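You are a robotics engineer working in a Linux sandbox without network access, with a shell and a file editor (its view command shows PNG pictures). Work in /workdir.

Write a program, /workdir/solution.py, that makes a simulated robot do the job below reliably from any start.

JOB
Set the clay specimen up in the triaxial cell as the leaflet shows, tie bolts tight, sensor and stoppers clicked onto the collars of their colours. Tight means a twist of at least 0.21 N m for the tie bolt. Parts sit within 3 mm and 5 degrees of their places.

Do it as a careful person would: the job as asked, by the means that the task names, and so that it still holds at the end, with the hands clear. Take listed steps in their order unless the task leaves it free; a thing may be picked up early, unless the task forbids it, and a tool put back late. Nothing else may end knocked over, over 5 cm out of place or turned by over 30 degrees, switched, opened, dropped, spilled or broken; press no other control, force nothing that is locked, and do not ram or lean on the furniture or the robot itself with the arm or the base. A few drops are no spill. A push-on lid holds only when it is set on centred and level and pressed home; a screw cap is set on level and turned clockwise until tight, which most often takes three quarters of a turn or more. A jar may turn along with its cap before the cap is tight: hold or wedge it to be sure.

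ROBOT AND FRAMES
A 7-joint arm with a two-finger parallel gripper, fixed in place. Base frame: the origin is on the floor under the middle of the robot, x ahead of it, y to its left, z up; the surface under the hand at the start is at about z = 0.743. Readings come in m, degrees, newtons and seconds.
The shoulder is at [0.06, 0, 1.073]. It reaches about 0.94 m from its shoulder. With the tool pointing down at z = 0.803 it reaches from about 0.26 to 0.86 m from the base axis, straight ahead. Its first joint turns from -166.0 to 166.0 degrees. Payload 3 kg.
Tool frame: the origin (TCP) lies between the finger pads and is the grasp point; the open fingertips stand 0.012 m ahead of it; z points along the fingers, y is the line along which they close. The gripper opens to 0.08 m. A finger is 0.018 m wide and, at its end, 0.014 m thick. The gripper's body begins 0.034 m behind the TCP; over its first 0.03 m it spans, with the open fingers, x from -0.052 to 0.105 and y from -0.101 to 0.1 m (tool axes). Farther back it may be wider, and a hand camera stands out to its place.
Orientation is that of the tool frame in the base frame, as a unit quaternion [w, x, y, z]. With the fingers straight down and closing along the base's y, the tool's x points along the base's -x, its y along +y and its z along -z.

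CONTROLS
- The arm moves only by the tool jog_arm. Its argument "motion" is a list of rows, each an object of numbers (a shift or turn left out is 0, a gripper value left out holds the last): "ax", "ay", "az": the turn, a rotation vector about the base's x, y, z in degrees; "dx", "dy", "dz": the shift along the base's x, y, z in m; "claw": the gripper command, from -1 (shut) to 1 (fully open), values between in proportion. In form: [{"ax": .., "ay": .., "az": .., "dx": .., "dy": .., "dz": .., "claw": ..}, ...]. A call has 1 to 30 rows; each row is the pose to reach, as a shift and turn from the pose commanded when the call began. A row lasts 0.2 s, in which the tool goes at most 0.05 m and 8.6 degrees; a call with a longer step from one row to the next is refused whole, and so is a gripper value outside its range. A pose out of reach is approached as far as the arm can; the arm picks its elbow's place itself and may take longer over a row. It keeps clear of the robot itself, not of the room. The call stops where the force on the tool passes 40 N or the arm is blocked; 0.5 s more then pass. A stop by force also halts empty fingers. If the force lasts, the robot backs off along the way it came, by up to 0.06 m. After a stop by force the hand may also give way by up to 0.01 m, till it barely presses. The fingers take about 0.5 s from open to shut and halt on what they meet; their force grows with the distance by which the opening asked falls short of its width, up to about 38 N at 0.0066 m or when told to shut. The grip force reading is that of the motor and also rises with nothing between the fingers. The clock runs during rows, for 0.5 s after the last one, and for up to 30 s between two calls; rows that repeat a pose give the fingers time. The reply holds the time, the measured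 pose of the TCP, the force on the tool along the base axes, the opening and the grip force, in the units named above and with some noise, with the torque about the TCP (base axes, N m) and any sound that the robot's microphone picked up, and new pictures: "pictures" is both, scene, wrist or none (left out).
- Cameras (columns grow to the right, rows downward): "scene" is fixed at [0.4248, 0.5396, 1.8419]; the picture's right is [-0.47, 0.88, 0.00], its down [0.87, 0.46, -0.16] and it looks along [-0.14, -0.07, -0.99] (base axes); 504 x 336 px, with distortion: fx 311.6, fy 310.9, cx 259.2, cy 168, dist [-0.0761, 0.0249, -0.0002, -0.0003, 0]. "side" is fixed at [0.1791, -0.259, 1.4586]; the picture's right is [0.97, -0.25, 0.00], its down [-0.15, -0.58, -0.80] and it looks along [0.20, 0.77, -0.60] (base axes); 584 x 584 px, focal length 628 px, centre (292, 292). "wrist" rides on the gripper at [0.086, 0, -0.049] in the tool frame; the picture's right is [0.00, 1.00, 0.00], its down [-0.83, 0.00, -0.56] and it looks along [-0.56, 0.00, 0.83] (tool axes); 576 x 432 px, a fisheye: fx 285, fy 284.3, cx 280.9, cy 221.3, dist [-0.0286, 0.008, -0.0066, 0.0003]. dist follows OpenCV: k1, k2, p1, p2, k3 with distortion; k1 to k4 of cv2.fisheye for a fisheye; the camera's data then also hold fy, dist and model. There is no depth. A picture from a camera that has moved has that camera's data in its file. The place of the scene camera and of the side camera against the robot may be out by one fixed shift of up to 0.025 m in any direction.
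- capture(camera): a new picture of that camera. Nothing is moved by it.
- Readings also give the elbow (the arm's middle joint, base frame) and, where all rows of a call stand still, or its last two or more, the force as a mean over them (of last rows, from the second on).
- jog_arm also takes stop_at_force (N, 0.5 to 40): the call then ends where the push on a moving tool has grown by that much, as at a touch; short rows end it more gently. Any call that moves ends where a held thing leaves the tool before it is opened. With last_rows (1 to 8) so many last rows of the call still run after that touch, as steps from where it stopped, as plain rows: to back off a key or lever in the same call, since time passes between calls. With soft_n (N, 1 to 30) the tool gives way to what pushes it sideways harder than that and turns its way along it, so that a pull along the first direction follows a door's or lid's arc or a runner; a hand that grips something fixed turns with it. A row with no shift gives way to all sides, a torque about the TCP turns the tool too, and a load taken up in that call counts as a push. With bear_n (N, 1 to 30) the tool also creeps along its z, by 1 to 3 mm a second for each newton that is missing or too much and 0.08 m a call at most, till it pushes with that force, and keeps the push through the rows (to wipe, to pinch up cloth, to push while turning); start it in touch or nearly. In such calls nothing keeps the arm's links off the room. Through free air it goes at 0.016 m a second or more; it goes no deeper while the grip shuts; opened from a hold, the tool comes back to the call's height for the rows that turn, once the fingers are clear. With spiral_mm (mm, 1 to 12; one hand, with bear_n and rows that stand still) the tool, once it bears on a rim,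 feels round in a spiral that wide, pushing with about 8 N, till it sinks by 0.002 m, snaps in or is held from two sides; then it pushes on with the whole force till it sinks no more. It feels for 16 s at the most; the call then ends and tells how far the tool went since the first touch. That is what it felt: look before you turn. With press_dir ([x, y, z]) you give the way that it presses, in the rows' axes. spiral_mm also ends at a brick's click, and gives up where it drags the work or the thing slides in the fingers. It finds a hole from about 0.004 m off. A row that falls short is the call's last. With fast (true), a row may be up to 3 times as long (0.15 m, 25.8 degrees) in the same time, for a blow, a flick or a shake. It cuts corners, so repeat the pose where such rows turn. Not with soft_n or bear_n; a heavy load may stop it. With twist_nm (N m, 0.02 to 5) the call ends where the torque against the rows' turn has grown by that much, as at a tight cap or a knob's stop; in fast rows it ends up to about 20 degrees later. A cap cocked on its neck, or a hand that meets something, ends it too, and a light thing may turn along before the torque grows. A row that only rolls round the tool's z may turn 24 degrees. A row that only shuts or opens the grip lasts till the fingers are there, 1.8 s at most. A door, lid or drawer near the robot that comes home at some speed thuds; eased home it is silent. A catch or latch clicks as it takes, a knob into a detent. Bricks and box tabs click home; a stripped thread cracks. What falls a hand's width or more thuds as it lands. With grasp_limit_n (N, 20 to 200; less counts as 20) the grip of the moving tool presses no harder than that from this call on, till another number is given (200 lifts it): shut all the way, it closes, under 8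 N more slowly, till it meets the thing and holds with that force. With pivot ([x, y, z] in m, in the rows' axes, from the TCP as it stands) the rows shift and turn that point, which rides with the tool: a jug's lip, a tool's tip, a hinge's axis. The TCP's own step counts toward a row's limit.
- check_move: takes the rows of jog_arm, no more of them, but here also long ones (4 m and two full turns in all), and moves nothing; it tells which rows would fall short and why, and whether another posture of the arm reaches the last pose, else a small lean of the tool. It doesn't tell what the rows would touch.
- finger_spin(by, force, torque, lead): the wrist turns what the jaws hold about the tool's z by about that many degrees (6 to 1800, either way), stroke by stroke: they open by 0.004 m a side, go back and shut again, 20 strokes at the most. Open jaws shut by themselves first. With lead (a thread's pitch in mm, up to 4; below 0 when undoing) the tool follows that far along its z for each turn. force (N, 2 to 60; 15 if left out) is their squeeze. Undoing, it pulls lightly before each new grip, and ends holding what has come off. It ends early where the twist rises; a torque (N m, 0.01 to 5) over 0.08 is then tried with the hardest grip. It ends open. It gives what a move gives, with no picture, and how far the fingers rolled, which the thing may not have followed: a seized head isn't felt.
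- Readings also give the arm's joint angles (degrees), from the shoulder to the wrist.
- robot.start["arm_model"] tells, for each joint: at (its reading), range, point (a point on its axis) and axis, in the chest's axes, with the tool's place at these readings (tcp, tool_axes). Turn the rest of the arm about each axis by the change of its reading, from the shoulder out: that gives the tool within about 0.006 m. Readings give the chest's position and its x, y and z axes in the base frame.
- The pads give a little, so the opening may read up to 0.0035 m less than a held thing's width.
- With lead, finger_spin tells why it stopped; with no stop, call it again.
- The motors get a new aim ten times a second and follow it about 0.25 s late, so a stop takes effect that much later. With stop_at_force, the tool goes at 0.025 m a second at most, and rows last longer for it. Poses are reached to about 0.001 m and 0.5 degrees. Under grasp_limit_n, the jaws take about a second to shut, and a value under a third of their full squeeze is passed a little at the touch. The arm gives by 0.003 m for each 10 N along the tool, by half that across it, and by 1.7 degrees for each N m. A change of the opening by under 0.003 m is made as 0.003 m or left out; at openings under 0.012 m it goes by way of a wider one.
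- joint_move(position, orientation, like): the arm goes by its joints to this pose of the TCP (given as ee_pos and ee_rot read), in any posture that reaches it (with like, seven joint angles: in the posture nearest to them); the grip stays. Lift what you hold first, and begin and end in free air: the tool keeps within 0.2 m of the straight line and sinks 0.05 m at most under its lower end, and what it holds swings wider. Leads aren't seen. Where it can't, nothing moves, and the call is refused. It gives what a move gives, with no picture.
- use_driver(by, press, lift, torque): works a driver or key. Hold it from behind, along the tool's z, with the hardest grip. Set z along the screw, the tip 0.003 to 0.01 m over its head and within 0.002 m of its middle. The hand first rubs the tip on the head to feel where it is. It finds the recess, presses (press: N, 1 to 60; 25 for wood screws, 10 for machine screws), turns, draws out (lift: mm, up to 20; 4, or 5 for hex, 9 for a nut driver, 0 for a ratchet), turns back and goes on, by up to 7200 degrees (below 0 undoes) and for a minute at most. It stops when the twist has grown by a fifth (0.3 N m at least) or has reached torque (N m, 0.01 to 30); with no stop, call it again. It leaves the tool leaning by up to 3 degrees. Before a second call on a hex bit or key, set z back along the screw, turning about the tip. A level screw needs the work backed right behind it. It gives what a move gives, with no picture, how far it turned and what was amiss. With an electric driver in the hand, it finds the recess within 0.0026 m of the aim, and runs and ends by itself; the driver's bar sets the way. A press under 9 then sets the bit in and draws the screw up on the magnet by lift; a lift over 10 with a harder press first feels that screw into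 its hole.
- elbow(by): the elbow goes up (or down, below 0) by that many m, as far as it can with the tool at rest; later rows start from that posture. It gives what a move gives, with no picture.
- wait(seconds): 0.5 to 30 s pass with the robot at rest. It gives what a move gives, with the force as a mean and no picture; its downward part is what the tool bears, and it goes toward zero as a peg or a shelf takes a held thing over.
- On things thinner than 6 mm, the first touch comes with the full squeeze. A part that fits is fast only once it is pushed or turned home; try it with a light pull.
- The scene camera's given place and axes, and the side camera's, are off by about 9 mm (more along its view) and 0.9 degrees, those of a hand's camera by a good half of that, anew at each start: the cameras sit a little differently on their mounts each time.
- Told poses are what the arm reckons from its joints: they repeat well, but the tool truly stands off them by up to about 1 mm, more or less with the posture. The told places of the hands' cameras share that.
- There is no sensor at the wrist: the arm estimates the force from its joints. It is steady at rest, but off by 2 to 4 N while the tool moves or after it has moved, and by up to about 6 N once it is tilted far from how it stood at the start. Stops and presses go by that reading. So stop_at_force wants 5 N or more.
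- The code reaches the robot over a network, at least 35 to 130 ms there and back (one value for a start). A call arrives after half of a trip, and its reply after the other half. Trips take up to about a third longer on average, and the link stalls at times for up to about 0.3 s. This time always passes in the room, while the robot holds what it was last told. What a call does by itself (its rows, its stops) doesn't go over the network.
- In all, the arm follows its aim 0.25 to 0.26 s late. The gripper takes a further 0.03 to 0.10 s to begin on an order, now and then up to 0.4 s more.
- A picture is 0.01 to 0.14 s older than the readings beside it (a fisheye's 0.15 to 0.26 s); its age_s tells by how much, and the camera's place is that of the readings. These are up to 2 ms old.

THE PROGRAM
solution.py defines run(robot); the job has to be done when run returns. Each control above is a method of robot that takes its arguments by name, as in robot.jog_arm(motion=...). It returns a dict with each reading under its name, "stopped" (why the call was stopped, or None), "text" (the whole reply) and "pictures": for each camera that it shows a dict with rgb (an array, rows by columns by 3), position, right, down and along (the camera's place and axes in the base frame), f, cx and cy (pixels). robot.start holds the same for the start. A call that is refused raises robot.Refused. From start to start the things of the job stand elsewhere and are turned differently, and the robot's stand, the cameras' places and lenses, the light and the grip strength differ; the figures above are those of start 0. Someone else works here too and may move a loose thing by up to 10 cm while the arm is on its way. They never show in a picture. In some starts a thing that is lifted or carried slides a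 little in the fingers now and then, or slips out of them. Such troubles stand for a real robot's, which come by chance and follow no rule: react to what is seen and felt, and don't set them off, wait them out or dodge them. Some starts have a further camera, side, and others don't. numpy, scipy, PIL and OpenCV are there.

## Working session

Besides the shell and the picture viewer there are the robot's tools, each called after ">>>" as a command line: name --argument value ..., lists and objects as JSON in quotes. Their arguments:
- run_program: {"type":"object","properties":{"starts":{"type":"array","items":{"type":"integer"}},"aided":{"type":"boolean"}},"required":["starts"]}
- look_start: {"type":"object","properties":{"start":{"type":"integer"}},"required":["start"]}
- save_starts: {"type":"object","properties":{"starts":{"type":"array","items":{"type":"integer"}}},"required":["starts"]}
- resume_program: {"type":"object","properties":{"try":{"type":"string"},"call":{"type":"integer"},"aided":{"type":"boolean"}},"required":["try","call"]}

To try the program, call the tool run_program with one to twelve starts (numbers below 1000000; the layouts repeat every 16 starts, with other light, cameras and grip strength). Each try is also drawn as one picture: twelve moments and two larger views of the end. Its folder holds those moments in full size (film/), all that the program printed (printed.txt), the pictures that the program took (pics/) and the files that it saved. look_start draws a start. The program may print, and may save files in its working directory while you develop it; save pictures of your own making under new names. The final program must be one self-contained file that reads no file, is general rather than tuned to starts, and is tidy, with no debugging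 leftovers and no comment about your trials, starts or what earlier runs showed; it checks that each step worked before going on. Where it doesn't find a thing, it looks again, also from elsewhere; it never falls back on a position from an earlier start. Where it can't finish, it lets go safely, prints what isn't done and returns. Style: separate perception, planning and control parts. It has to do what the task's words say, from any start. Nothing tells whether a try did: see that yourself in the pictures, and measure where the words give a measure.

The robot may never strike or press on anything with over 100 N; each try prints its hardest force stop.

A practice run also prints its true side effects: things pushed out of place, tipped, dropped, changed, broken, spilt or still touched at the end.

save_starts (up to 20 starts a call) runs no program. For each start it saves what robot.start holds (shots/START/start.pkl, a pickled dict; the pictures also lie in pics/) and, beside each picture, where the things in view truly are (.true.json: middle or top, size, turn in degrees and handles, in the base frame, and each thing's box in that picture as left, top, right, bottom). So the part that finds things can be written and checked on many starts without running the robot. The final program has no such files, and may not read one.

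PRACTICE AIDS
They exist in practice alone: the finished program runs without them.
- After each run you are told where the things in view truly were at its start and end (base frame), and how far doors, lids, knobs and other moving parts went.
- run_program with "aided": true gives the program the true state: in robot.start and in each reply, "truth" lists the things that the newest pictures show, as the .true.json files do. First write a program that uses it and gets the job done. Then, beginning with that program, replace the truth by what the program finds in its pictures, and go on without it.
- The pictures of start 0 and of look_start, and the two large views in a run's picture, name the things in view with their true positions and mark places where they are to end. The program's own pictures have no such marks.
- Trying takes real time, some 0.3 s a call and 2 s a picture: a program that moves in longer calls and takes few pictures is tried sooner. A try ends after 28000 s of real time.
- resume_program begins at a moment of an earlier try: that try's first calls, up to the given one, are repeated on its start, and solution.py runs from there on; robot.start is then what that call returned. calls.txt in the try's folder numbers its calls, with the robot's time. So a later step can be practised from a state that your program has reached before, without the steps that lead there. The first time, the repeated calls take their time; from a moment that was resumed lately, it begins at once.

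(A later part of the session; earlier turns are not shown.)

```bash
cd /workdir && cat src/h_arm.py src/i_job.py
```

```text
# ======================================================================================
# Control
# ======================================================================================

WIDE_OPEN = 0.08
ROW_TIME = 0.2
MOST_ROWS = 30


class Arm:
    """The robot's controls, with its latest readings."""

    def __init__(self, robot):
        self.robot = robot
        self.reply = robot.start

    @property
    def tool(self):
        w, x, y, z = self.reply["ee_rot"]
        return pose(self.reply["ee_pos"], Rotation.from_quat([x, y, z, w]).as_matrix())

    @property
    def stance(self):
        return Stance(self.tool, np.array(self.reply["joint angles"], float))

    @property
    def gap(self):
        return self.reply["finger_gap"]

    @property
    def stopped(self):
        return self.reply["stopped"]

    @property
    def push(self):
        """How hard the tool presses down."""
        return self.reply["ft_force"][2]

    @property
    def give(self):
        """How far that push has bent the arm."""
        return max(self.push, 0.0) * 0.25 * MM

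    @property
    def heard_click(self):
        return any(sound in (self.reply.get("heard") or "") for sound in ("snap", "click"))

    def call(self, control, **arguments):
        try:
            self.reply = getattr(self.robot, control)(**arguments)
        except self.robot.Refused as refusal:
            raise Failure(f"{control} was refused: {refusal}") from refusal

    def line(self, goal, speed=0.12, **options):
        """Goes straight to a pose; tells whether it got there without a stop."""
        way = np.r_[goal[:3, 3] - self.tool[:3, 3], turn_vector(goal[:3, :3] @ self.tool[:3, :3].T)]
        count = 1 + int(max(np.linalg.norm(way[:3]) / (speed * ROW_TIME), np.linalg.norm(way[3:]) / 6))
        for done in range(0, count, MOST_ROWS):
            rows = [dict(zip(("dx", "dy", "dz", "ax", "ay", "az"), (way * (row + 1) / count).tolist()))
                    for row in range(min(MOST_ROWS, count - done))]
            self.call("jog_arm", motion=rows, **options)
            if self.stopped:
                return False
        return True

    def swing(self, tool, joints):
        x, y, z, w = Rotation.from_matrix(tool[:3, :3]).as_quat().tolist()
        self.call("joint_move", position=tool[:3, 3].tolist(), orientation=[w, x, y, z], like=joints.tolist())
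        return not self.stopped

    def set_gap(self, gap):
        self.call("jog_arm", motion=[{"claw": float(np.clip(2 * gap / WIDE_OPEN - 1, -1, 1))}] * 4)

    def shut(self, force):
        self.call("jog_arm", motion=[{"claw": -1.0}] * 4, grasp_limit_n=force)

    def screw(self, torque, squeeze):
        """Turns what lies between the fingers clockwise; tells whether it came to the torque."""
        self.call("finger_spin", by=1800, force=squeeze, torque=torque, lead=THREAD_PITCH)
        return "torque asked" in (self.stopped or "")

    def picture(self, camera="wrist"):
        self.call("jog_arm", motion=[{"dz": 0.0}] * 2, pictures=camera)
        return self.reply["pictures"][camera]


# ======================================================================================
# The job
# ======================================================================================

# Where the survey looks, in the cell base's frame: x, y, and the hand's yaw and pitch.
SURVEY = [(0, -0.03, 90, -22), (0, -0.05, 190, -3), (-0.2, -0.05, 160, -5), (-0.4, -0.03, 90, -15),
          (-0.2, -0.03, 90, -15), (0.2, -0.03, 90, -15), (0.4, -0.03, 90, -15), (0.15, -0.05, 20, -5)]
TIGHT_ENOUGH = 0.25  # N m
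TORQUES = (0.1, TIGHT_ENOUGH, 0.38)  # the tie bolts are drawn up in rounds, so that the head stays level
TOUCH = 7  # N
FIRM_PUSH = 32  # N
MOST_TRIES = 8


class Job:
    """The leaflet's steps, each checked before the next."""

    def __init__(self, robot):
        self.arm = Arm(robot)
        self.scene = Scene(self.arm.tool, robot.start["pictures"]["wrist"])
        self.planner = Planner(robot.start, self.scene)
        self.torques = dict.fromkeys(self.scene.kinds["bolts"], 0.0)
        self.in_doubt = False  # whether something has happened that may have upset the cell

    # ---- moving

    def room(self, gap=None):
        return self.planner.room(gap or self.arm.gap, self.scene.held, self.scene.grip)

    def check(self, arrived=True):
        """Makes sure that the last move ran through, and that the load is still there."""
        scene, part = self.scene, self.scene.held
        if part and not fills(part, scene.grip, self.arm.gap):
            scene.release(self.arm.tool @ scene.grip)
            scene.lose(part)
            raise Failure(f"the {part.name} slipped out of the fingers")
        if not arrived:
            raise Failure(f"the arm was stopped: {self.arm.stopped}")

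    def back_off(self):
        """Takes the hand into free air."""
        start = self.arm.stance
        end = self.planner.way_out(start, self.room())
        if end is not start:
            self.check(self.arm.line(end.tool if end else raised(start.tool, 0.06), 0.06))

    def swing(self, joints):
        """Goes to a posture by the joints or, where the robot refuses that, feels its way along the same path."""
        start, tool_pose = self.arm.stance.joints, self.planner.arm.tool_pose
        try:
            return self.arm.swing(tool_pose(joints), joints)
        except Failure:
            path = np.linspace(start, joints, int(np.abs(joints - start).max() / 10) + 2)[1:]
            return all(self.arm.line(tool_pose(posture), stop_at_force=10) for posture in path)

    def travel(self, stance, gap=None):
        """Goes to the stance, or to where the straight way to it begins."""
        self.back_off()
        if gap is not None and abs(gap - self.arm.gap) > 2 * MM:
            self.arm.set_gap(gap)
            self.back_off()
        room = self.room()
        end = self.planner.way_out(stance, room)
        if end is None:
            raise Failure("the hand has no way in")
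        for joints in self.planner.route(self.arm.stance, end, room):
            self.check(self.swing(joints))

    # ---- looking

    def view(self):
        return self.scene.view(self.arm.picture(), self.arm.tool, self.arm.gap)

    def look(self):
        view = self.view()
        self.check()
        if self.scene.held:
            self.scene.measure_grip(view)
        return view

    def look_at(self, point, yaws, pitch, away, hidden_by=()):
        """Views of the point with the hand turned to each of the yaws, as far as the arm can."""
        gap, views = None if self.scene.held else WIDE_OPEN, []
        for yaw in yaws:
            stance = self.planner.viewpoint(point, yaw, pitch, away, self.room(gap), hidden_by)
            if stance:
                self.travel(stance, gap)
                views.append(self.look())
        return views

    def give_up_on(self, things):
        """Backs off from things that are not where they were taken to be."""
        self.back_off()
        for thing in things:
            self.scene.lose(thing)
        raise Failure(f"the {things[0].name} had left its place")

    def watch(self, views):
        """Makes sure that nothing in view has been moved."""
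        for view in views:
            gone = self.scene.missing(view)
            if gone:
                self.give_up_on(gone)

    def sight_base(self):
        """The base's rough pose from the fixed camera, with the arm turned aside if it is in the way."""
        found, joints = [], self.arm.stance.joints
        for swing in (0, -35, 35):
            if swing:
                aside = joints + swing * np.eye(7)[0]
                self.travel(Stance(self.planner.arm.tool_pose(aside), aside))
            found.append(find_base(View(self.arm.picture("scene")), self.scene.bench))
            if found[-1][0] > self.scene.base.sure:
                break
        return at_height(max(found, key=lambda result: result[0])[1], self.scene.bench)

    def survey(self):
        """Views of the whole bench, from which the large things on it are found."""
        scene, views = self.scene, []
        base = scene.base.last_seen if scene.base.pose is None else scene.base.pose
        rough = self.sight_base() if base is None else base
        for x, y, yaw, pitch in SURVEY:
            views += self.look_at(apply(rough, (x, y, 0)), [heading(rough[:3, 0]) + yaw], pitch, 0.42)
        if views and base is None:
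            scene.calibrate(views)
        if views and scene.base.pose is not None:
            scene.find_furnishings(views)
        if scene.lost and not (views and scene.lost[0] in scene.parts):
            raise Failure(f"the {scene.lost[0].name} was not found")
        return views

    def views_round(self, thing, views):
        """Close views of a lost thing's last place: some of the given ones, or new ones that are added to those."""
        point = np.r_[apply(thing.last_seen, thing.shape.middle)[:2], self.scene.bench + 0.02]
        others = [(shape, T) for shape, T in self.scene.known() if shape.gap_to(apply(inverse(T), [point])) > 0.01]
        near = [view for view in best_views(views, point, 4)
                if view.pixel_size(point) < 1.2 * MM and view.shows(point[None], others)]
        if len(near) < 3:
            near = self.look_at(point, self.planner.arm.bearing(point) + np.array([90, 30, -30, -90]), -5, 0.25, others)
            views += near
        return near

    def look_closer(self, views, radius, need=1.0):
        """Looks for each lost thing round its last place, the large things first."""
        scene = self.scene
        for thing in scene.lost:
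            if thing.last_seen is not None and (thing not in scene.parts or scene.lost[0] in scene.parts):
                near = self.views_round(thing, views)
                if near:
                    scene.search(thing, near, radius, need if thing in scene.parts else 1.0)

    def find_lost(self):
        """Looks for what is lost, near by at first and then everywhere; each find gets a second look."""
        scene, views = self.scene, []
        parts = [thing for thing in scene.lost if thing in scene.parts]
        self.look_closer(views, 0.2, CLEAR)
        for part in parts:
            if part.pose is not None and flat_distance(part.pose, part.last_seen) > 0.1:
                scene.lose(part)
                self.look_closer([], 0.04, CLEAR)
        if scene.lost:
            views += self.survey()
        for _ in range(2):
            scene.guess(views)
            self.look_closer(views, 0.02)
        if scene.lost:
            raise Failure(f"the {scene.lost[0].name} was not found")

    def look_at_base(self, point, turns, away, hidden_by=()):
        return self.look_at(point, heading(self.scene.base.pose[:3, 1]) + np.array(turns), 0, away, hidden_by)

    def study_base(self):
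        """Measures the base from near by, and reads its collars."""
        point = apply(self.scene.base.pose, (0, -0.01, 0.03))
        views = self.look_at_base(point, (0, 100), 0.38) + self.look_at_base(point, (60, 0, -60), 0.2)
        self.watch(views)
        if not self.scene.calibrate(views):
            raise Failure("the cell base could not be measured")
        self.scene.read_collars(views)

    def inspect(self, part):
        """Looks from two sides whether a part sits on its seat."""
        views = self.look_at_base(held_point(part, part.pose), (-45, 45), 0.18)
        self.scene.follow_base(views, 0.5 * MM)
        self.scene.check_seat(part, views)
        return part.seated

    def check_cell(self):
        """Inspects the parts that rest loosely on the cell, from the top down to one that still sits right."""
        if self.scene.held:
            self.put_down()
        for part in reversed(self.scene.before(self.scene.kinds["plugs"][0])):
            if part.seated and (part.shape is BOLT or self.inspect(part)):
                break
        self.in_doubt = False

    # ---- handling

    def reach_for(self, part, grasp, views):
        """Brings the open fingers round a part, measuring it on the way."""
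        for reach in (6 * MM, 2 * MM):
            views = views + [self.look()]
            if not self.scene.confirm(part, views, views[-1:], reach):
                self.give_up_on([part])
            self.watch(views[-1:])
            self.check(self.arm.line(self.planner.grasp_pose(part, grasp), stop_at_force=10))

    def pick(self, part, stance, grasp, views):
        note("pick", part.name, None, grasp, stance.joints.round())
        grip = inverse(stance.tool) @ part.pose
        lift = self.scene.lift(part, part.carrier) * (part.pose[:3, 2] if part.carrier else UP)
        self.travel(stance, span(part, grip) + PLAY)
        self.reach_for(part, grasp, views)
        self.arm.shut(part.squeeze)
        note("gap", part.name, None, self.arm.gap, self.arm.reply["gripper_force"])
        if not fills(part, grip, self.arm.gap):
            self.arm.set_gap(span(part, grip) + PLAY)
            self.give_up_on([part])
        self.scene.take(part, self.view(), self.arm.gap)
        self.check(self.arm.line(shifted(self.arm.tool, lift), 0.04))

    def fetch(self, due):
        """Takes the part that is due, or one that has to make room, after a look at all round it."""
        plan = self.planner.next_pick(due)
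        if plan is None:
            self.scene.lose(due)
            raise Failure(f"the hand has no room at the {due.name}")
        part, stance, grasp = plan
        point, others = held_point(part, part.pose), self.scene.known(part)
        self.watch(self.look_at(point, [grasp.yaw], 0, 0.26, others))
        sides = (-90, 90) if part.shape in (BOLT, PISTON, BALL) else ()  # too slim for one view to tell their distance
        self.pick(part, stance, grasp, self.look_at(point, grasp.yaw + np.array(sides), 0, 0.14, others))

    def let_go(self, place, carrier=None):
        self.arm.set_gap(span(self.scene.held, self.scene.grip) + PLAY)
        self.scene.release(place, carrier)

    def aim(self, place):
        """The tool's pose that brings the held part to a place."""
        return place @ inverse(self.scene.grip)

    def hover(self, stance, place, rise):
        """Brings the held part over its place; tells whether it still sits in the fingers as was planned."""
        planned = raised(stance.tool, rise)
        self.travel(Stance(planned, self.planner.arm.follow(planned, stance.joints)))
        for height in (rise + 3 * MM, rise - 3 * MM):
            self.watch([self.look()])
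            goal = self.aim(raised(place, height))
            if flat_distance(goal, planned) > 9 * MM or angle_between(goal[:3, 2], planned[:3, 2]) > 5:
                note("slid", self.scene.held.name, None, flat_distance(goal, planned), angle_between(goal[:3, 2], planned[:3, 2]))
                return False
            self.check(self.arm.line(goal, 0.05))
        self.look()
        return True

    @contextlib.contextmanager
    def or_lift_out(self):
        """If what is done within fails, the hand goes back up to where it stands now."""
        height = self.arm.tool[2, 3] + 3 * MM
        try:
            yield
        except Failure:
            self.arm.line(at_height(self.arm.tool, height + self.arm.give), 0.04)
            raise

    def height_over(self, place):
        return self.arm.tool[2, 3] - self.aim(place)[2, 3]

    def touch_down(self, place):
        """Brings the held part over a place, and down to it or till it touches."""
        arm, goal = self.arm, self.aim(place)
        arm.line(at_height(goal, arm.tool[2, 3]))
        if distance(goal, arm.tool) < 0.06 or arm.line(raised(goal, 15 * MM), 0.02, stop_at_force=TOUCH):
            arm.line(raised(goal, -MM), 0.008, stop_at_force=TOUCH)
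        self.check()
        note("down", self.scene.held.name, None, ((arm.tool[:3, 3] - goal[:3, 3]) / MM).round(1), bool(arm.stopped), arm.reply["ft_force"])

    def feel_in(self, places, lip, lift=5 * MM):
        """Lowers the held part to one place after another till it sinks in; gives that place."""
        for place in places:
            self.touch_down(place)
            if self.height_over(place) > lip:
                self.look()  # it may only have slid down in the fingers
            if self.height_over(place) <= lip:
                return place
            self.check(self.arm.line(raised(self.arm.tool, lift), 0.04))
            self.look()
        raise Failure(f"the {self.scene.held.name} did not go down")

    def lower(self, place, lip):
        self.feel_in([place] + [shifted(place, aside) for aside in sidesteps(self.arm.tool)], lip)

    def lower_bolt(self, place, lip):
        """Feels the held bolt's tip into the head's lug, and through that into the base's."""
        asides, knob = sidesteps(self.arm.tool), held_point(self.scene.held, place)
        swung = [turned_about(place, knob, aligning(UP, knob - place[:3, 3] - 2 * aside)) for aside in asides]
        entry = self.feel_in([raised(trial, LUG_TO_LUG) for trial in swung], 5 * MM)
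        self.feel_in([shifted(entry, aside - LUG_TO_LUG * UP) for aside in asides], lip, LUG_TO_LUG)

    def press(self, place):
        """Pushes the held part on through a tight fit; each push makes up for the arm's give."""
        for _ in range(6):
            if (height := self.height_over(place)) > 0.4 * MM:
                self.arm.line(raised(self.arm.tool, -height - 0.5 * MM), 0.012, stop_at_force=FIRM_PUSH)
                note("press", self.scene.held.name, None, (self.height_over(place) / MM).round(1), self.arm.reply["ft_force"])

    def click(self):
        """Pushes the held plug onto its nipple till it is heard to snap on."""
        for _ in range(8):
            if not self.arm.heard_click and self.arm.push < FIRM_PUSH:
                self.arm.line(raised(self.arm.tool, -3 * MM), 0.008, stop_at_force=FIRM_PUSH)
                note("click", self.scene.held.name, None, self.arm.tool[2, 3] / MM, self.arm.reply["ft_force"], self.arm.reply.get("heard"))
        if not self.arm.heard_click:
            raise Failure(f"the {self.scene.held.name} did not click on")
        self.arm.line(raised(self.arm.tool, self.arm.give))

    def put_down(self):
        """Puts the held part back in the holder, or on a free spot of the bench."""
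        scene, part = self.scene, self.scene.held
        for _ in range(3):
            nesting = self.planner.nesting(part, scene.grip)
            plan, carrier = (nesting, scene.holder) if nesting else (self.planner.parking(part, scene.grip), None)
            note("park", part.name, None, plan and plan[1][:3, 3].round(3), plan and plan[0].joints.round())
            if plan and self.hover(*plan, scene.lift(part, carrier)):
                with self.or_lift_out():
                    self.lower(plan[1], 5 * MM)
                self.let_go(plan[1], carrier)
                if is_lying(part.pose):  # it may roll a little
                    self.back_off()
                    scene.lose(part)
                return
        raise Failure(f"there is no place to put the {part.name} down")

    # ---- the steps

    def set_in(self, part):
        """Brings a part to its seat, or first to a place where it is better to take."""
        if self.scene.held is None:
            self.fetch(part)
        self.look()
        plan = self.scene.held is part and self.planner.seating(part, self.scene.grip)
        note("set", part.name, None, plan and plan[0].joints.round())
        if not plan:
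            self.put_down()
        elif self.hover(*plan, part.rise * MM):
            self.seat(part, plan[1])

    def seat(self, part, place):
        with self.or_lift_out():
            lower = self.lower_bolt if part.shape is BOLT else self.lower
            lower(place, part.lip * MM)
            if part in self.scene.kinds["plugs"]:
                self.click()
            elif part.shape is PISTON:
                self.press(place)
        self.let_go(place, self.scene.base)
        if not self.inspect(part):
            raise Failure(f"the {part.name} does not sit right")
        self.in_doubt = part is self.scene.parts[-1]

    def tighten(self, bolt, torque):
        """Screws a tie bolt down till it takes the torque."""
        plan = self.planner.screwing(bolt)
        self.travel(plan, bolt.width * MM + PLAY)
        self.scene.gauge_bolt(bolt, self.look())
        drag = 0.0  # of a bolt that binds on its way down
        for _ in range(8):
            R = aligning(self.arm.tool[:3, 2], plan.tool[:3, 2]) @ self.arm.tool[:3, :3]
            goal = pose(held_point(bolt, bolt.pose) - bolt.depth * MM * R[:, 2], R)
            self.check(self.arm.line(goal, stop_at_force=10))
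            taken = self.arm.screw(min(torque + drag, TORQUES[-1]), 60 if self.torques[bolt] else 20)
            self.arm.set_gap(bolt.width * MM + PLAY)
            note("spin", bolt.name, None, taken, torque)
            down = self.scene.gauge_bolt(bolt, self.look()) > THREAD - 1.8 * MM
            if down and (taken or self.torques[bolt] >= TIGHT_ENOUGH):
                self.torques[bolt] = torque
                return
            drag += 0.05 * taken
        raise Failure(f"the {bolt.name} did not come tight")

    def steps_left(self):
        """What remains to be done, in order, as (words, action)."""
        steps = []
        if any(part.seat is None for part in self.scene.parts):
            steps.append(("find the parts", self.study_base))
        if self.in_doubt:
            steps.append(("check the cell", self.check_cell))
        for kind, parts in self.scene.kinds.items():
            steps += [(f"set the {part.name} in", functools.partial(self.set_in, part))
                      for part in parts if not part.seated]
            if kind == "bolts":
                steps += [(f"tighten {bolt.name} to {torque} N m", functools.partial(self.tighten, bolt, torque))
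                          for torque in TORQUES for bolt in parts if self.torques[bolt] < torque]
        return steps

    def do(self):
        tries, setbacks = collections.Counter(), collections.Counter()
        while steps := self.steps_left():
            words, action = steps[0]
            if tries[words, len(steps)] == MOST_TRIES:
                raise Failure(f"{MOST_TRIES} tries to {words} failed")
            self.planner.variety = max(setbacks[words], tries[words, len(steps)] - 2)
            tries[words, len(steps)] += 1
            note("step", words, None, _dump(self))
            try:
                self.find_lost()
                action()
            except Failure as failure:
                setbacks[words] += 1
                self.in_doubt = True
                print(f"Setback while trying to {words}: {failure}.")
                note("setback", words, None, str(failure))

    def clear_away(self):
        """Leaves the hand empty and well clear of the work."""
        if self.scene.held:
            self.put_down()
        self.back_off()
        if self.scene.base.pose is not None:
            self.look_at_base(self.scene.base.pose[:3, 3], [0], 0.5)


def run(robot):
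    job = Job(robot)
    for stage in (job.do, job.clear_away):
        try:
            stage()
        except Failure as failure:
            print(f"Gave up: {failure}.")
    left = [words for words, _ in job.steps_left()]
    print(f"Not done: {'; '.join(left)}." if left else "The cell is set up.")
```

```bash
cd /workdir && cat src/d_view.py src/e_fit.py
```

```text
# ======================================================================================
# Perception
# ======================================================================================

FAINT_EDGE = 0.04  # a relative change of colour per pixel that the grain can make too
OPPONENTS = np.array([[0.58, 0.58, 0.58], [1.2, -1.2, 0], [0.7, 0.7, -1.4]], np.float32).T  # hue counts more


def sample(image, pixels):
    """Bilinear samples of an image at any array of pixels; zero outside of it."""
    flat = np.asarray(pixels, np.float32).reshape(-1, 2)
    width = 1024
    padded = np.vstack([flat, np.zeros((width - len(flat) % width, 2), np.float32)])
    values = cv2.remap(image, padded.reshape(-1, width, 2), None, cv2.INTER_LINEAR)
    return values.reshape((-1,) + image.shape[2:])[:len(flat)].reshape(pixels.shape[:-1] + image.shape[2:])


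def ramp(value, low, high):
    return np.clip((value - low) / (high - low), 0, 1)


def edge_directions(rgb):
    """For each pixel the doubled angle of its edge as a vector, near zero where no edge is."""
    image = np.log(cv2.GaussianBlur(rgb, (0, 0), 0.6) + 20) @ OPPONENTS
    gx, gy = (cv2.Sobel(image, cv2.CV_32F, *order, scale=1 / 8) for order in ((1, 0), (0, 1)))
    xx, yy, xy = (cv2.GaussianBlur(g.sum(2), (0, 0), 1.0) for g in (gx * gx, gy * gy, gx * gy))
    return np.dstack([xx - yy, 2 * xy]) / (xx + yy + 2 * np.median(xx + yy))[..., None]


def doubled(normals):
    """Directions in a picture with their angles doubled, so that opposite ones are alike."""
    x, y = normals[..., 0], normals[..., 1]
    return np.stack([x * x - y * y, 2 * x * y], -1)


def colour_maps(rgb, valid):
    """For each colour of the parts, how much each pixel looks like it (0 to 1)."""
    usual = np.median(rgb[valid > 0], axis=0)
    r, g, b = np.moveaxis(np.log(rgb + 4) - 0.5 * np.log(usual / usual.mean()), 2, 0)
    light = rgb.mean(2) / usual.mean()
    maps = {
        "blue": ramp(b - r, 0.25, 0.6) * ramp(b - g, 0.05, 0.2),
        "red": ramp(r - g, 0.45, 0.65) * ramp(g - b, 0.6, 0.4),
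        "clay": ramp(r - g, 0.1, 0.22) * ramp(r - g, 0.65, 0.52) * ramp(g - b, -0.06, 0.04) * ramp(light, 1.05, 0.85),
        "brass": np.maximum(ramp(g - b, 0.25, 0.42) * ramp(r - g, -0.05, 0.1), ramp(light, 1.4, 1.7)),
        "black": ramp(light, 0.85, 0.65) * ramp(np.abs(r - b + 0.04), 0.35, 0.2),
        "glint": ramp(cv2.dilate(cv2.morphologyEx(light, cv2.MORPH_TOPHAT, np.ones((7, 7))), None), 0.25, 0.5),
    }
    return {name: (value * valid).astype(np.float32) for name, value in maps.items()}


def is_hidden(points, eye, things):
    """Which points have one of the things, given as (shape, pose), between them and the eye."""
    hidden = np.zeros(len(points), bool)
    rays = unit(points - eye)
    for shape, T in things:
        near = np.linalg.norm(np.cross(rays, apply(T, shape.middle) - eye), axis=1) < shape.radius + MM
        if near.any() and not shape.clear:
            back = inverse(T)
            hidden[near] |= shape.hides(apply(back, points[near]), apply(back, eye), MM)
    return hidden


class View:
    """A picture with its camera. `cover` lists what hides a share of it, as (shape, pose)."""

    def __init__(self, picture):
        axes = np.array([picture["right"], picture["down"], picture["along"]], float).T
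        self.told = pose(picture["position"], Rotation.from_matrix(axes).as_matrix())
        self.pose = self.told
        self.focal = np.array([picture["f"], picture.get("fy", picture["f"])])
        self.centre = np.array([picture["cx"], picture["cy"]])
        self.lens = np.array(picture.get("dist", np.zeros(5)), float)
        self.fisheye = picture.get("model") == "fisheye"
        self.tool, self.cover = None, []
        rgb = np.asarray(picture["rgb"], np.float32)
        self.rgb = cv2.GaussianBlur(rgb, (0, 0), 0.7)
        self.valid = self.lit_area(rgb)
        self.edges = edge_directions(self.rgb) * self.valid[..., None]
        self.colours = colour_maps(self.rgb, self.valid)

    def lit_area(self, rgb):
        """1 where the lens draws the room, 0 in the black corners and at the border."""
        labels, _ = ndimage.label(cv2.blur(rgb.max(2), (5, 5)) < 12)
        corners = labels[[0, 0, -1, -1], [0, -1, 0, -1]]
        lit = ~np.isin(labels, corners[corners > 0])
        return ndimage.binary_erosion(lit, iterations=8).astype(np.float32)

    @property
    def eye(self):
        return self.pose[:3, 3]

    def carried_to(self, tool, hidden_by):
        """The view as if the tool had stood elsewhere, with all that hides things moved along."""
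        view, move = copy.copy(self), tool @ inverse(self.tool)
        view.tool, view.pose = tool, move @ self.pose
        view.cover = [(shape, move @ T) for shape, T in self.cover + hidden_by]
        return view

    def pixels(self, local):
        """Pixels of points given in the camera's axes."""
        x, y, z, k = local[..., 0], local[..., 1], local[..., 2], self.lens
        r = np.hypot(x, y) + 1e-9
        if self.fisheye:
            angle = np.minimum(np.arctan2(r, z), 1.5)
            t = angle * angle
            scale = angle * (1 + t * (k[0] + t * (k[1] + t * (k[2] + t * k[3])))) / r
        else:
            z = np.maximum(z, 0.4 * r)
            t = (r / z) ** 2
            scale = (1 + t * (k[0] + t * (k[1] + t * k[4]))) / z
        return local[..., :2] * scale[..., None] * self.focal + self.centre

    def project(self, points):
        return self.pixels(apply(inverse(self.pose), points))

    def shows(self, points, hidden_by=()):
        """Which points lie in the picture with nothing in front of them."""
        inside = sample(self.valid, self.project(points)) > 0.99
        return inside & ~is_hidden(points, self.eye, list(self.cover) + list(hidden_by))

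    def pixel_size(self, point):
        return float(np.linalg.norm(point - self.eye) / self.focal[0])

    def normals(self, points, tangents):
        """The pixels of edge points, and the directions across the edge there."""
        pixels = self.project(points)
        along = unit(self.project(points + 1e-4 * tangents) - pixels)
        return pixels, np.stack([along[..., 1], -along[..., 0]], -1)

    def nearest_edges(self, pixels, normals, reach):
        """How far along each normal the likeliest edge lies, and its weight from 0 to 1."""
        steps = np.arange(-np.ceil(2 * reach) - 1.5, np.ceil(2 * reach) + 1.6, 0.5)
        along = np.stack([-normals[:, 1], normals[:, 0]], -1)
        across = pixels[:, None] + steps[:, None] * normals[:, None]
        profile = np.mean([sample(self.rgb, across + t * along[:, None]) for t in (-1.5, 0, 1.5)], axis=0)
        slope = np.linalg.norm((profile[:, 2:] - profile[:, :-2]) @ OPPONENTS, axis=2)
        slope /= profile.mean((1, 2))[:, None] + 20
        before, here, after = slope[:, :-2], slope[:, 1:-1], slope[:, 2:]
        merit = ((here >= before) & (here > after)) * np.sqrt(here) * here ** 2 / (here ** 2 + FAINT_EDGE ** 2)
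        merit *= np.exp(-0.5 * (steps[2:-2] / reach) ** 2)
        best = np.arange(len(pixels)), merit.argmax(1)
        curve = np.minimum(before[best] - 2 * here[best] + after[best], -1e-9)
        offsets = steps[2:-2][best[1]] + np.clip(0.25 * (before[best] - after[best]) / curve, -0.5, 0.5)
        return offsets, (merit[best] > 0) * here[best] ** 2 / (here[best] ** 2 + FAINT_EDGE ** 2)


class EdgeMatch:
    """A shape's outline in one view, tied to the edges found near it."""

    def __init__(self, view, shape, T, reach, hidden_by=()):
        spacing = 2.5 * view.pixel_size(T[:3, 3])
        points, tangents = shape.outline(apply(inverse(T), view.eye), spacing)
        seen = view.shows(apply(T, points), hidden_by) | (shape is OPEN_PADS)
        self.view, self.points = view, points[seen]
        pixels, self.normals = view.normals(apply(T, self.points), tangents[seen] @ T[:3, :3].T)
        self.offsets, self.weights = view.nearest_edges(pixels, self.normals, reach)
        self.found = pixels + self.offsets[:, None] * self.normals

    def errors(self, T):
        return ((self.view.project(apply(T, self.points)) - self.found) * self.normals).sum(1)


def robust_solve(errors, values, weights, slack, scale):
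    """Gauss-Newton steps on pixel errors, outliers set aside; slack bounds each value loosely."""
    base = errors(values)
    J = np.array([errors(values + 0.02 * e) - base for e in np.eye(len(values))]).T / 0.02
    prior = np.diag(1 / np.square(slack))
    step = np.zeros(len(values))
    for _ in range(4):
        w = weights / (1 + ((base + J @ step) / scale) ** 2) ** 2
        step = -np.linalg.solve(J.T @ (J * w[:, None]) + prior, J.T @ (w * base) + prior @ values)
    return values + step


def nudged(T, values, about=None):
    """T shifted by values[:3] (mm) and turned by values[3:] about a point (its origin)."""
    about = T[:3, 3] if about is None else about
    R = turn(*values[3:6])
    return pose(about + values[:3] * MM - R @ about, R) @ T


FIXED = 1e-4
ON_BENCH = (20, 20, FIXED, FIXED, FIXED, 10)  # slack of a fit: shifts in mm, then turns
LEANING = (5, 5, FIXED, 2, 2, FIXED)
ANY_WAY = (5, 5, 5, 3, 3, 10)
TUMBLED = (10, 10, 10, 15, 15, 15)
NO_MATCH = (0.0, None)  # as (score, pose)


def fit(shape, T, views, slack=ON_BENCH, reaches=(3, 2, 1.5, 1, 1), hidden_by=(), axes=None):
    """The pose near T at which the outline lies on the pictures' edges.

    The slack is given along the axes of the pose `axes`, and the shape turns about its origin.
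    """
    axes = pose(T[:3, 3]) if axes is None else axes
    local = inverse(axes) @ T
    values = np.zeros(6)
    for reach in reaches:
        matches = [EdgeMatch(view, shape, axes @ nudged(local, values), reach, hidden_by) for view in views]

        def errors(trial):
            moved = axes @ nudged(local, trial)
            return np.concatenate([match.errors(moved) for match in matches])

        weights = np.concatenate([match.weights for match in matches])
        values = robust_solve(errors, values, weights, slack, reach)
    return axes @ nudged(local, values)


def colour_scores(shape, T, shifts, view):
    """How well the shape's colours show, for each shift of it."""
    scores = [sample(view.colours[solid.colour], view.project(apply(T, solid.core()) + shifts[:, None])).mean(1)
              for solid in shape.solids if solid.colour]
    return np.mean(scores, axis=0) if scores else np.ones(len(shifts))


def edge_support(shape, T, shifts, view, hidden_by, spacing):
    """How long a stretch of the outline has edges under it, for each shift, and how long a stretch is in view."""
    points, tangents = shape.outline(apply(inverse(T), view.eye), spacing)
    points, tangents = apply(T, points), tangents @ T[:3, :3].T
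    seen = view.shows(points, hidden_by)
    if seen.sum() <= 0.25 * len(seen) and seen.sum() * spacing < 80 * view.pixel_size(T[:3, 3]):
        return np.zeros(len(shifts)), 0.0
    points, tangents = points[seen], tangents[seen]
    weights = 1 - (unit(points - view.eye) * tangents).sum(1) ** 2  # foreshortened edges count less
    found = sample(view.edges, view.project(points + shifts[:, None]))
    return np.tensordot(found, weights[:, None] * doubled(view.normals(points, tangents)[1])), weights.sum()


def match_scores(shape, T, shifts, views, hidden_by=(), spacing=4.0):
    """How well the pictures bear out the shape at T (0 to 1), for each shift of it."""
    edge, colour, total = np.zeros(len(shifts)), np.zeros(len(shifts)), 1e-9
    for view in views:
        found, shown = edge_support(shape, T, shifts, view, hidden_by, spacing * view.pixel_size(T[:3, 3]))
        if shown:
            edge, colour, total = edge + found, colour + shown * colour_scores(shape, T, shifts, view), total + shown
    return edge / total * (0.3 + 0.7 * ramp(colour / total, 0.05, 0.5))


def match_score(shape, T, views, hidden_by=()):
    return float(match_scores(shape, T, np.zeros((1, 3)), views, hidden_by, spacing=2.5)[0])


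def steps_about_zero(reach, step):
    return np.arange(-round(reach / step), round(reach / step) + 1) * step


def square_of_shifts(reach, step):
    return grid(steps_about_zero(reach, step), steps_about_zero(reach, step), [0.0])


def best_of(results):
    return max(results, key=lambda result: result[0], default=NO_MATCH)


def best_match(shape, poses, shifts, views, hidden_by=()):
    """The best of the poses under all the shifts, as (score, pose)."""
    results = []
    for T in poses:
        scores = match_scores(shape, T, shifts, views, hidden_by)
        results.append((float(scores.max()), shifted(T, shifts[scores.argmax()])))
    return best_of(results)


def find_base(view, bench):
    """The cell base in one picture: a blue ring round a steel middle, as (score, pose)."""
    places = grid(np.arange(-1.0, 1.0, 0.006), np.arange(-1.0, 1.0, 0.006), [bench + 30 * MM])
    places = places[(np.linalg.norm(places[:, :2], axis=1) < 1.0) & view.shows(places)]
    spokes = np.array([direction(angle) for angle in range(0, 360, 30)])
    ring, middle = (sample(view.colours["blue"], view.project(places[:, None] + radius * spokes)).mean(1)
                    for radius in (50 * MM, 30 * MM))
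    merit, results = ring - middle, []
    for _ in range(3):
        centre = places[merit.argmax()]
        merit[np.linalg.norm(places - centre, axis=1) < 0.05] = -1
        poses = [pose(centre - 30 * MM * UP, turn(z=yaw)) for yaw in range(0, 360, 3)]
        _, T = best_match(BASE, poses, square_of_shifts(0.009, 0.003), [view])
        T = fit(BASE, T, [view], slack=(20, 20, 5, FIXED, FIXED, 10))
        results.append((match_score(BASE, T, [view]), T))
    return best_of(results)


def calibrate(views, base, correction, mount, afresh):
    """How the hand's camera truly sits, and the base's pose, from views of the base and the open fingers."""
    values = np.r_[np.zeros(6), correction[:3, 3] / MM, turn_vector(correction[:3, :3])]
    slack = (30, 30, 30, FIXED, FIXED, 10, 8, 8, 15, 1, 1, 1)

    def adopt(trial):
        change = pose(trial[6:9] * MM, turn(*trial[9:]))
        for view in views:
            view.pose = view.told @ change
        return change, nudged(base, trial)

    def solve(on_base, on_pads, scale):
        def errors(trial):
            moved = adopt(trial)[1]
            return np.concatenate([match.errors(moved) for match in on_base]
                                  + [match.errors(match.view.told @ inverse(mount)) for match in on_pads])

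        weights = np.concatenate([match.weights for match in on_base] + [0.3 * match.weights for match in on_pads])
        return robust_solve(errors, values, weights, slack, scale)

    if afresh:  # the camera may be too far out for the views to agree, so each is first matched by itself
        scores, poses = zip(*(find_moved(BASE, base, [view], 0.03, 4) for view in views))
        ties = [EdgeMatch(view, BASE, T, 2) for view, score, T in zip(views, scores, poses)
                if score > max(scores) - 0.25]
        for scale in (30, 10, 3):
            values = solve(ties, [], scale)
    for reach in (10, 8, 6) * afresh + (4, 3, 2, 1.5, 1, 1):
        T = adopt(values)[1]
        values = solve([EdgeMatch(view, BASE, T, min(reach, 3)) for view in views],
                       [EdgeMatch(view, OPEN_PADS, view.told @ inverse(mount), reach) for view in views], reach)
    return adopt(values)


def best_views(views, point, count):
    """The views that show the point from nearest by."""
    showing = [view for view in views if view.shows(point[None])[0]]
    return sorted(showing, key=lambda view: view.pixel_size(point))[:count]


def share_shown(shape, T, view, hidden_by):
    points, _ = shape.outline(apply(inverse(T), view.eye), 3 * MM)
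    return view.shows(apply(T, points), hidden_by).sum() / max(len(points), 1)


def weighed_score(shape, T, views, hidden_by):
    """The match score, lowered where the views show little of the shape."""
    evidence = sum(share_shown(shape, T, view, hidden_by) for view in views)
    return match_score(shape, T, views, hidden_by) * min(evidence / 2, 1.0)


def candidates(shape, rests, places, views, hidden_by=(), count=4, slack=ON_BENCH):
    """The likeliest poses of a shape that rests at one of the places, as (score, pose), best first.

    A rest is a pose over a place, with the shape's coloured body above that place.
    """
    coloured = [solid for solid in shape.solids if solid.colour]
    if coloured:
        cores = [apply(rest, coloured[0].core()) for rest in rests]
        probes = np.unique(np.round([core.mean(0) + 0.7 * (core[0] - core.mean(0)) for core in cores], 2), axis=0)
        shown = [sample(view.colours[coloured[0].colour], view.project(places[:, None] + probes[:8])).mean(1)
                 for view in views]
        places = places[np.sort(shown, axis=0)[-min(2, len(views))] > 0.4]
    tiles = np.unique(np.floor(places[:, :2] / 0.06), axis=0, return_inverse=True)[1].ravel()
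    rough = []
    for tile in np.unique(tiles):
        here = places[tiles == tile]
        centre = here.mean(0)
        near = best_views(views, centre + 0.03 * UP, 4)
        rough.append(best_match(shape, [shifted(rest, centre) for rest in rests], here - centre, near, hidden_by))
    results, tried = [], []
    for _, T in sorted(rough, key=lambda result: -result[0]):
        place = T[:3, 3] - next(rest for rest in rests if np.allclose(rest[:3, :3], T[:3, :3]))[:3, 3]
        if len(results) < count and all(np.linalg.norm(place - other) > 0.02 for other in tried):
            tried.append(place)
            near = best_views(views, place + 0.03 * UP, 6) or views
            _, T = best_match(shape, [shifted(rest, place) for rest in rests], square_of_shifts(0.006, 0.0015),
                              near, hidden_by)
            T = fit(shape, T, near, slack, hidden_by=hidden_by, axes=pose(place))
            results.append((weighed_score(shape, T, near, hidden_by), T))
    return sorted(results, key=lambda result: -result[0])


def all_ways(step, most_tilt):
    """Rotations that point the z axis every way."""
    return [turn(z=yaw) @ turn(y=lean) for lean in np.linspace(0, most_tilt, int(most_tilt / step) + 1)
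            for yaw in np.arange(0, 360, step / (np.sin(np.radians(lean)) + 1e-6))]


def along_edges(start, length, views):
    """The rotation whose z axis runs along the most edges on its way to a point."""
    ways = np.array(all_ways(2, 180))
    points = start - np.linspace(0.2, 1, 24)[:, None] * length * ways[:, None, :, 2]
    support = 0.0
    for view in views:
        pixels, normals = view.normals(points, ways[:, None, :, 2])
        support += np.sqrt(ramp((sample(cv2.blur(view.edges, (7, 7)), pixels) * doubled(normals)).sum(2).mean(1), 0, 1))
    return ways[support.argmax()]


def find_tumbled(shape, body, middles, views, hidden_by):
    """The likeliest poses, at any tilt, of a shape whose body has its middle at one of those, as (score, pose)."""
    from_middle, side, results = pose(-body.middle * UP), steps_about_zero(6 * MM, 1.5 * MM), []
    ways = [pose(rotation=R) @ from_middle for R in all_ways(np.clip(np.degrees(5 * MM / body.radius), 9, 18), 90)]
    for _, T in candidates(body, ways, middles, views, count=6, slack=TUMBLED):
        middle = apply(T, body.middle * UP)
        turns = [T[:3, :3] @ turn(x=flip) @ turn(z=yaw)
                 for flip in (0, 180) for yaw in range(0, 120, 5 if shape is HEAD else 120)]
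        poses = [pose(middle, R) @ from_middle for R in turns + [along_edges(middle, body.middle[2], views)]]
        _, T = best_match(shape, poses, grid(side, side, side), views, hidden_by)
        T = fit(shape, T, views, TUMBLED, (4, 3, 2, 1.5, 1, 1), hidden_by, pose(middle))
        results.append((weighed_score(shape, T, views, hidden_by), T))
    return results


def find_moved(shape, before, views, reach=0.12, angle=40):
    """A large thing that has been shifted and turned by up to so much, as (score, pose)."""
    poses = [before @ pose(rotation=turn(z=yaw)) for yaw in steps_about_zero(angle, 2)]
    _, T = best_match(shape, poses, square_of_shifts(reach, 0.003), best_views(views, before[:3, 3], 2) or views)
    T = fit(shape, T, views, reaches=(5, 3, 2, 1.5, 1))
    return match_score(shape, T, views), T


def find_leaflet(views, base):
    """The leaflet on its stand behind the base, as (score, pose). Its panels' borders look much like its sides."""
    poses = [base @ pose((0, 0.15, 0), turn(z=yaw)) for yaw in np.arange(-12, 13, 1.5)]
    _, T = best_match(LEAFLET, poses, square_of_shifts(0.25, 0.005), best_views(views, poses[0][:3, 3], 3))
    T = fit(LEAFLET, T, views, reaches=(5, 3, 2, 1.5, 1))
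    fits = [fit(LEAFLET, T @ pose((panels * PANEL, 0, 0)), views, reaches=(5, 3, 2, 1.5, 1)) for panels in range(-3, 4)]
    return best_of((match_score(LEAFLET, T, views), T) for T in fits)


def find_holder(places, views, hidden_by):
    """The parts holder, from the bolts that stand in it, as (score, pose)."""
    results = []
    for _, bolt in candidates(BOLT, [pose(10 * MM * UP)], places, views, hidden_by, slack=LEANING):
        foot = bolt[:3, 3]
        poses = [pose(foot, turn(z=yaw)) @ pose(-MM * np.array(place))
                 for yaw in range(0, 360, 2) for place in HOLDER_BOLTS]
        near = best_views(views, foot, 3) or views
        _, T = best_match(HOLDER, poses, square_of_shifts(0.002, 0.002), near, hidden_by)
        T = fit(HOLDER, T, views, hidden_by=hidden_by)
        results.append((match_score(HOLDER, T, near, hidden_by), T))
    return best_of(results)
```

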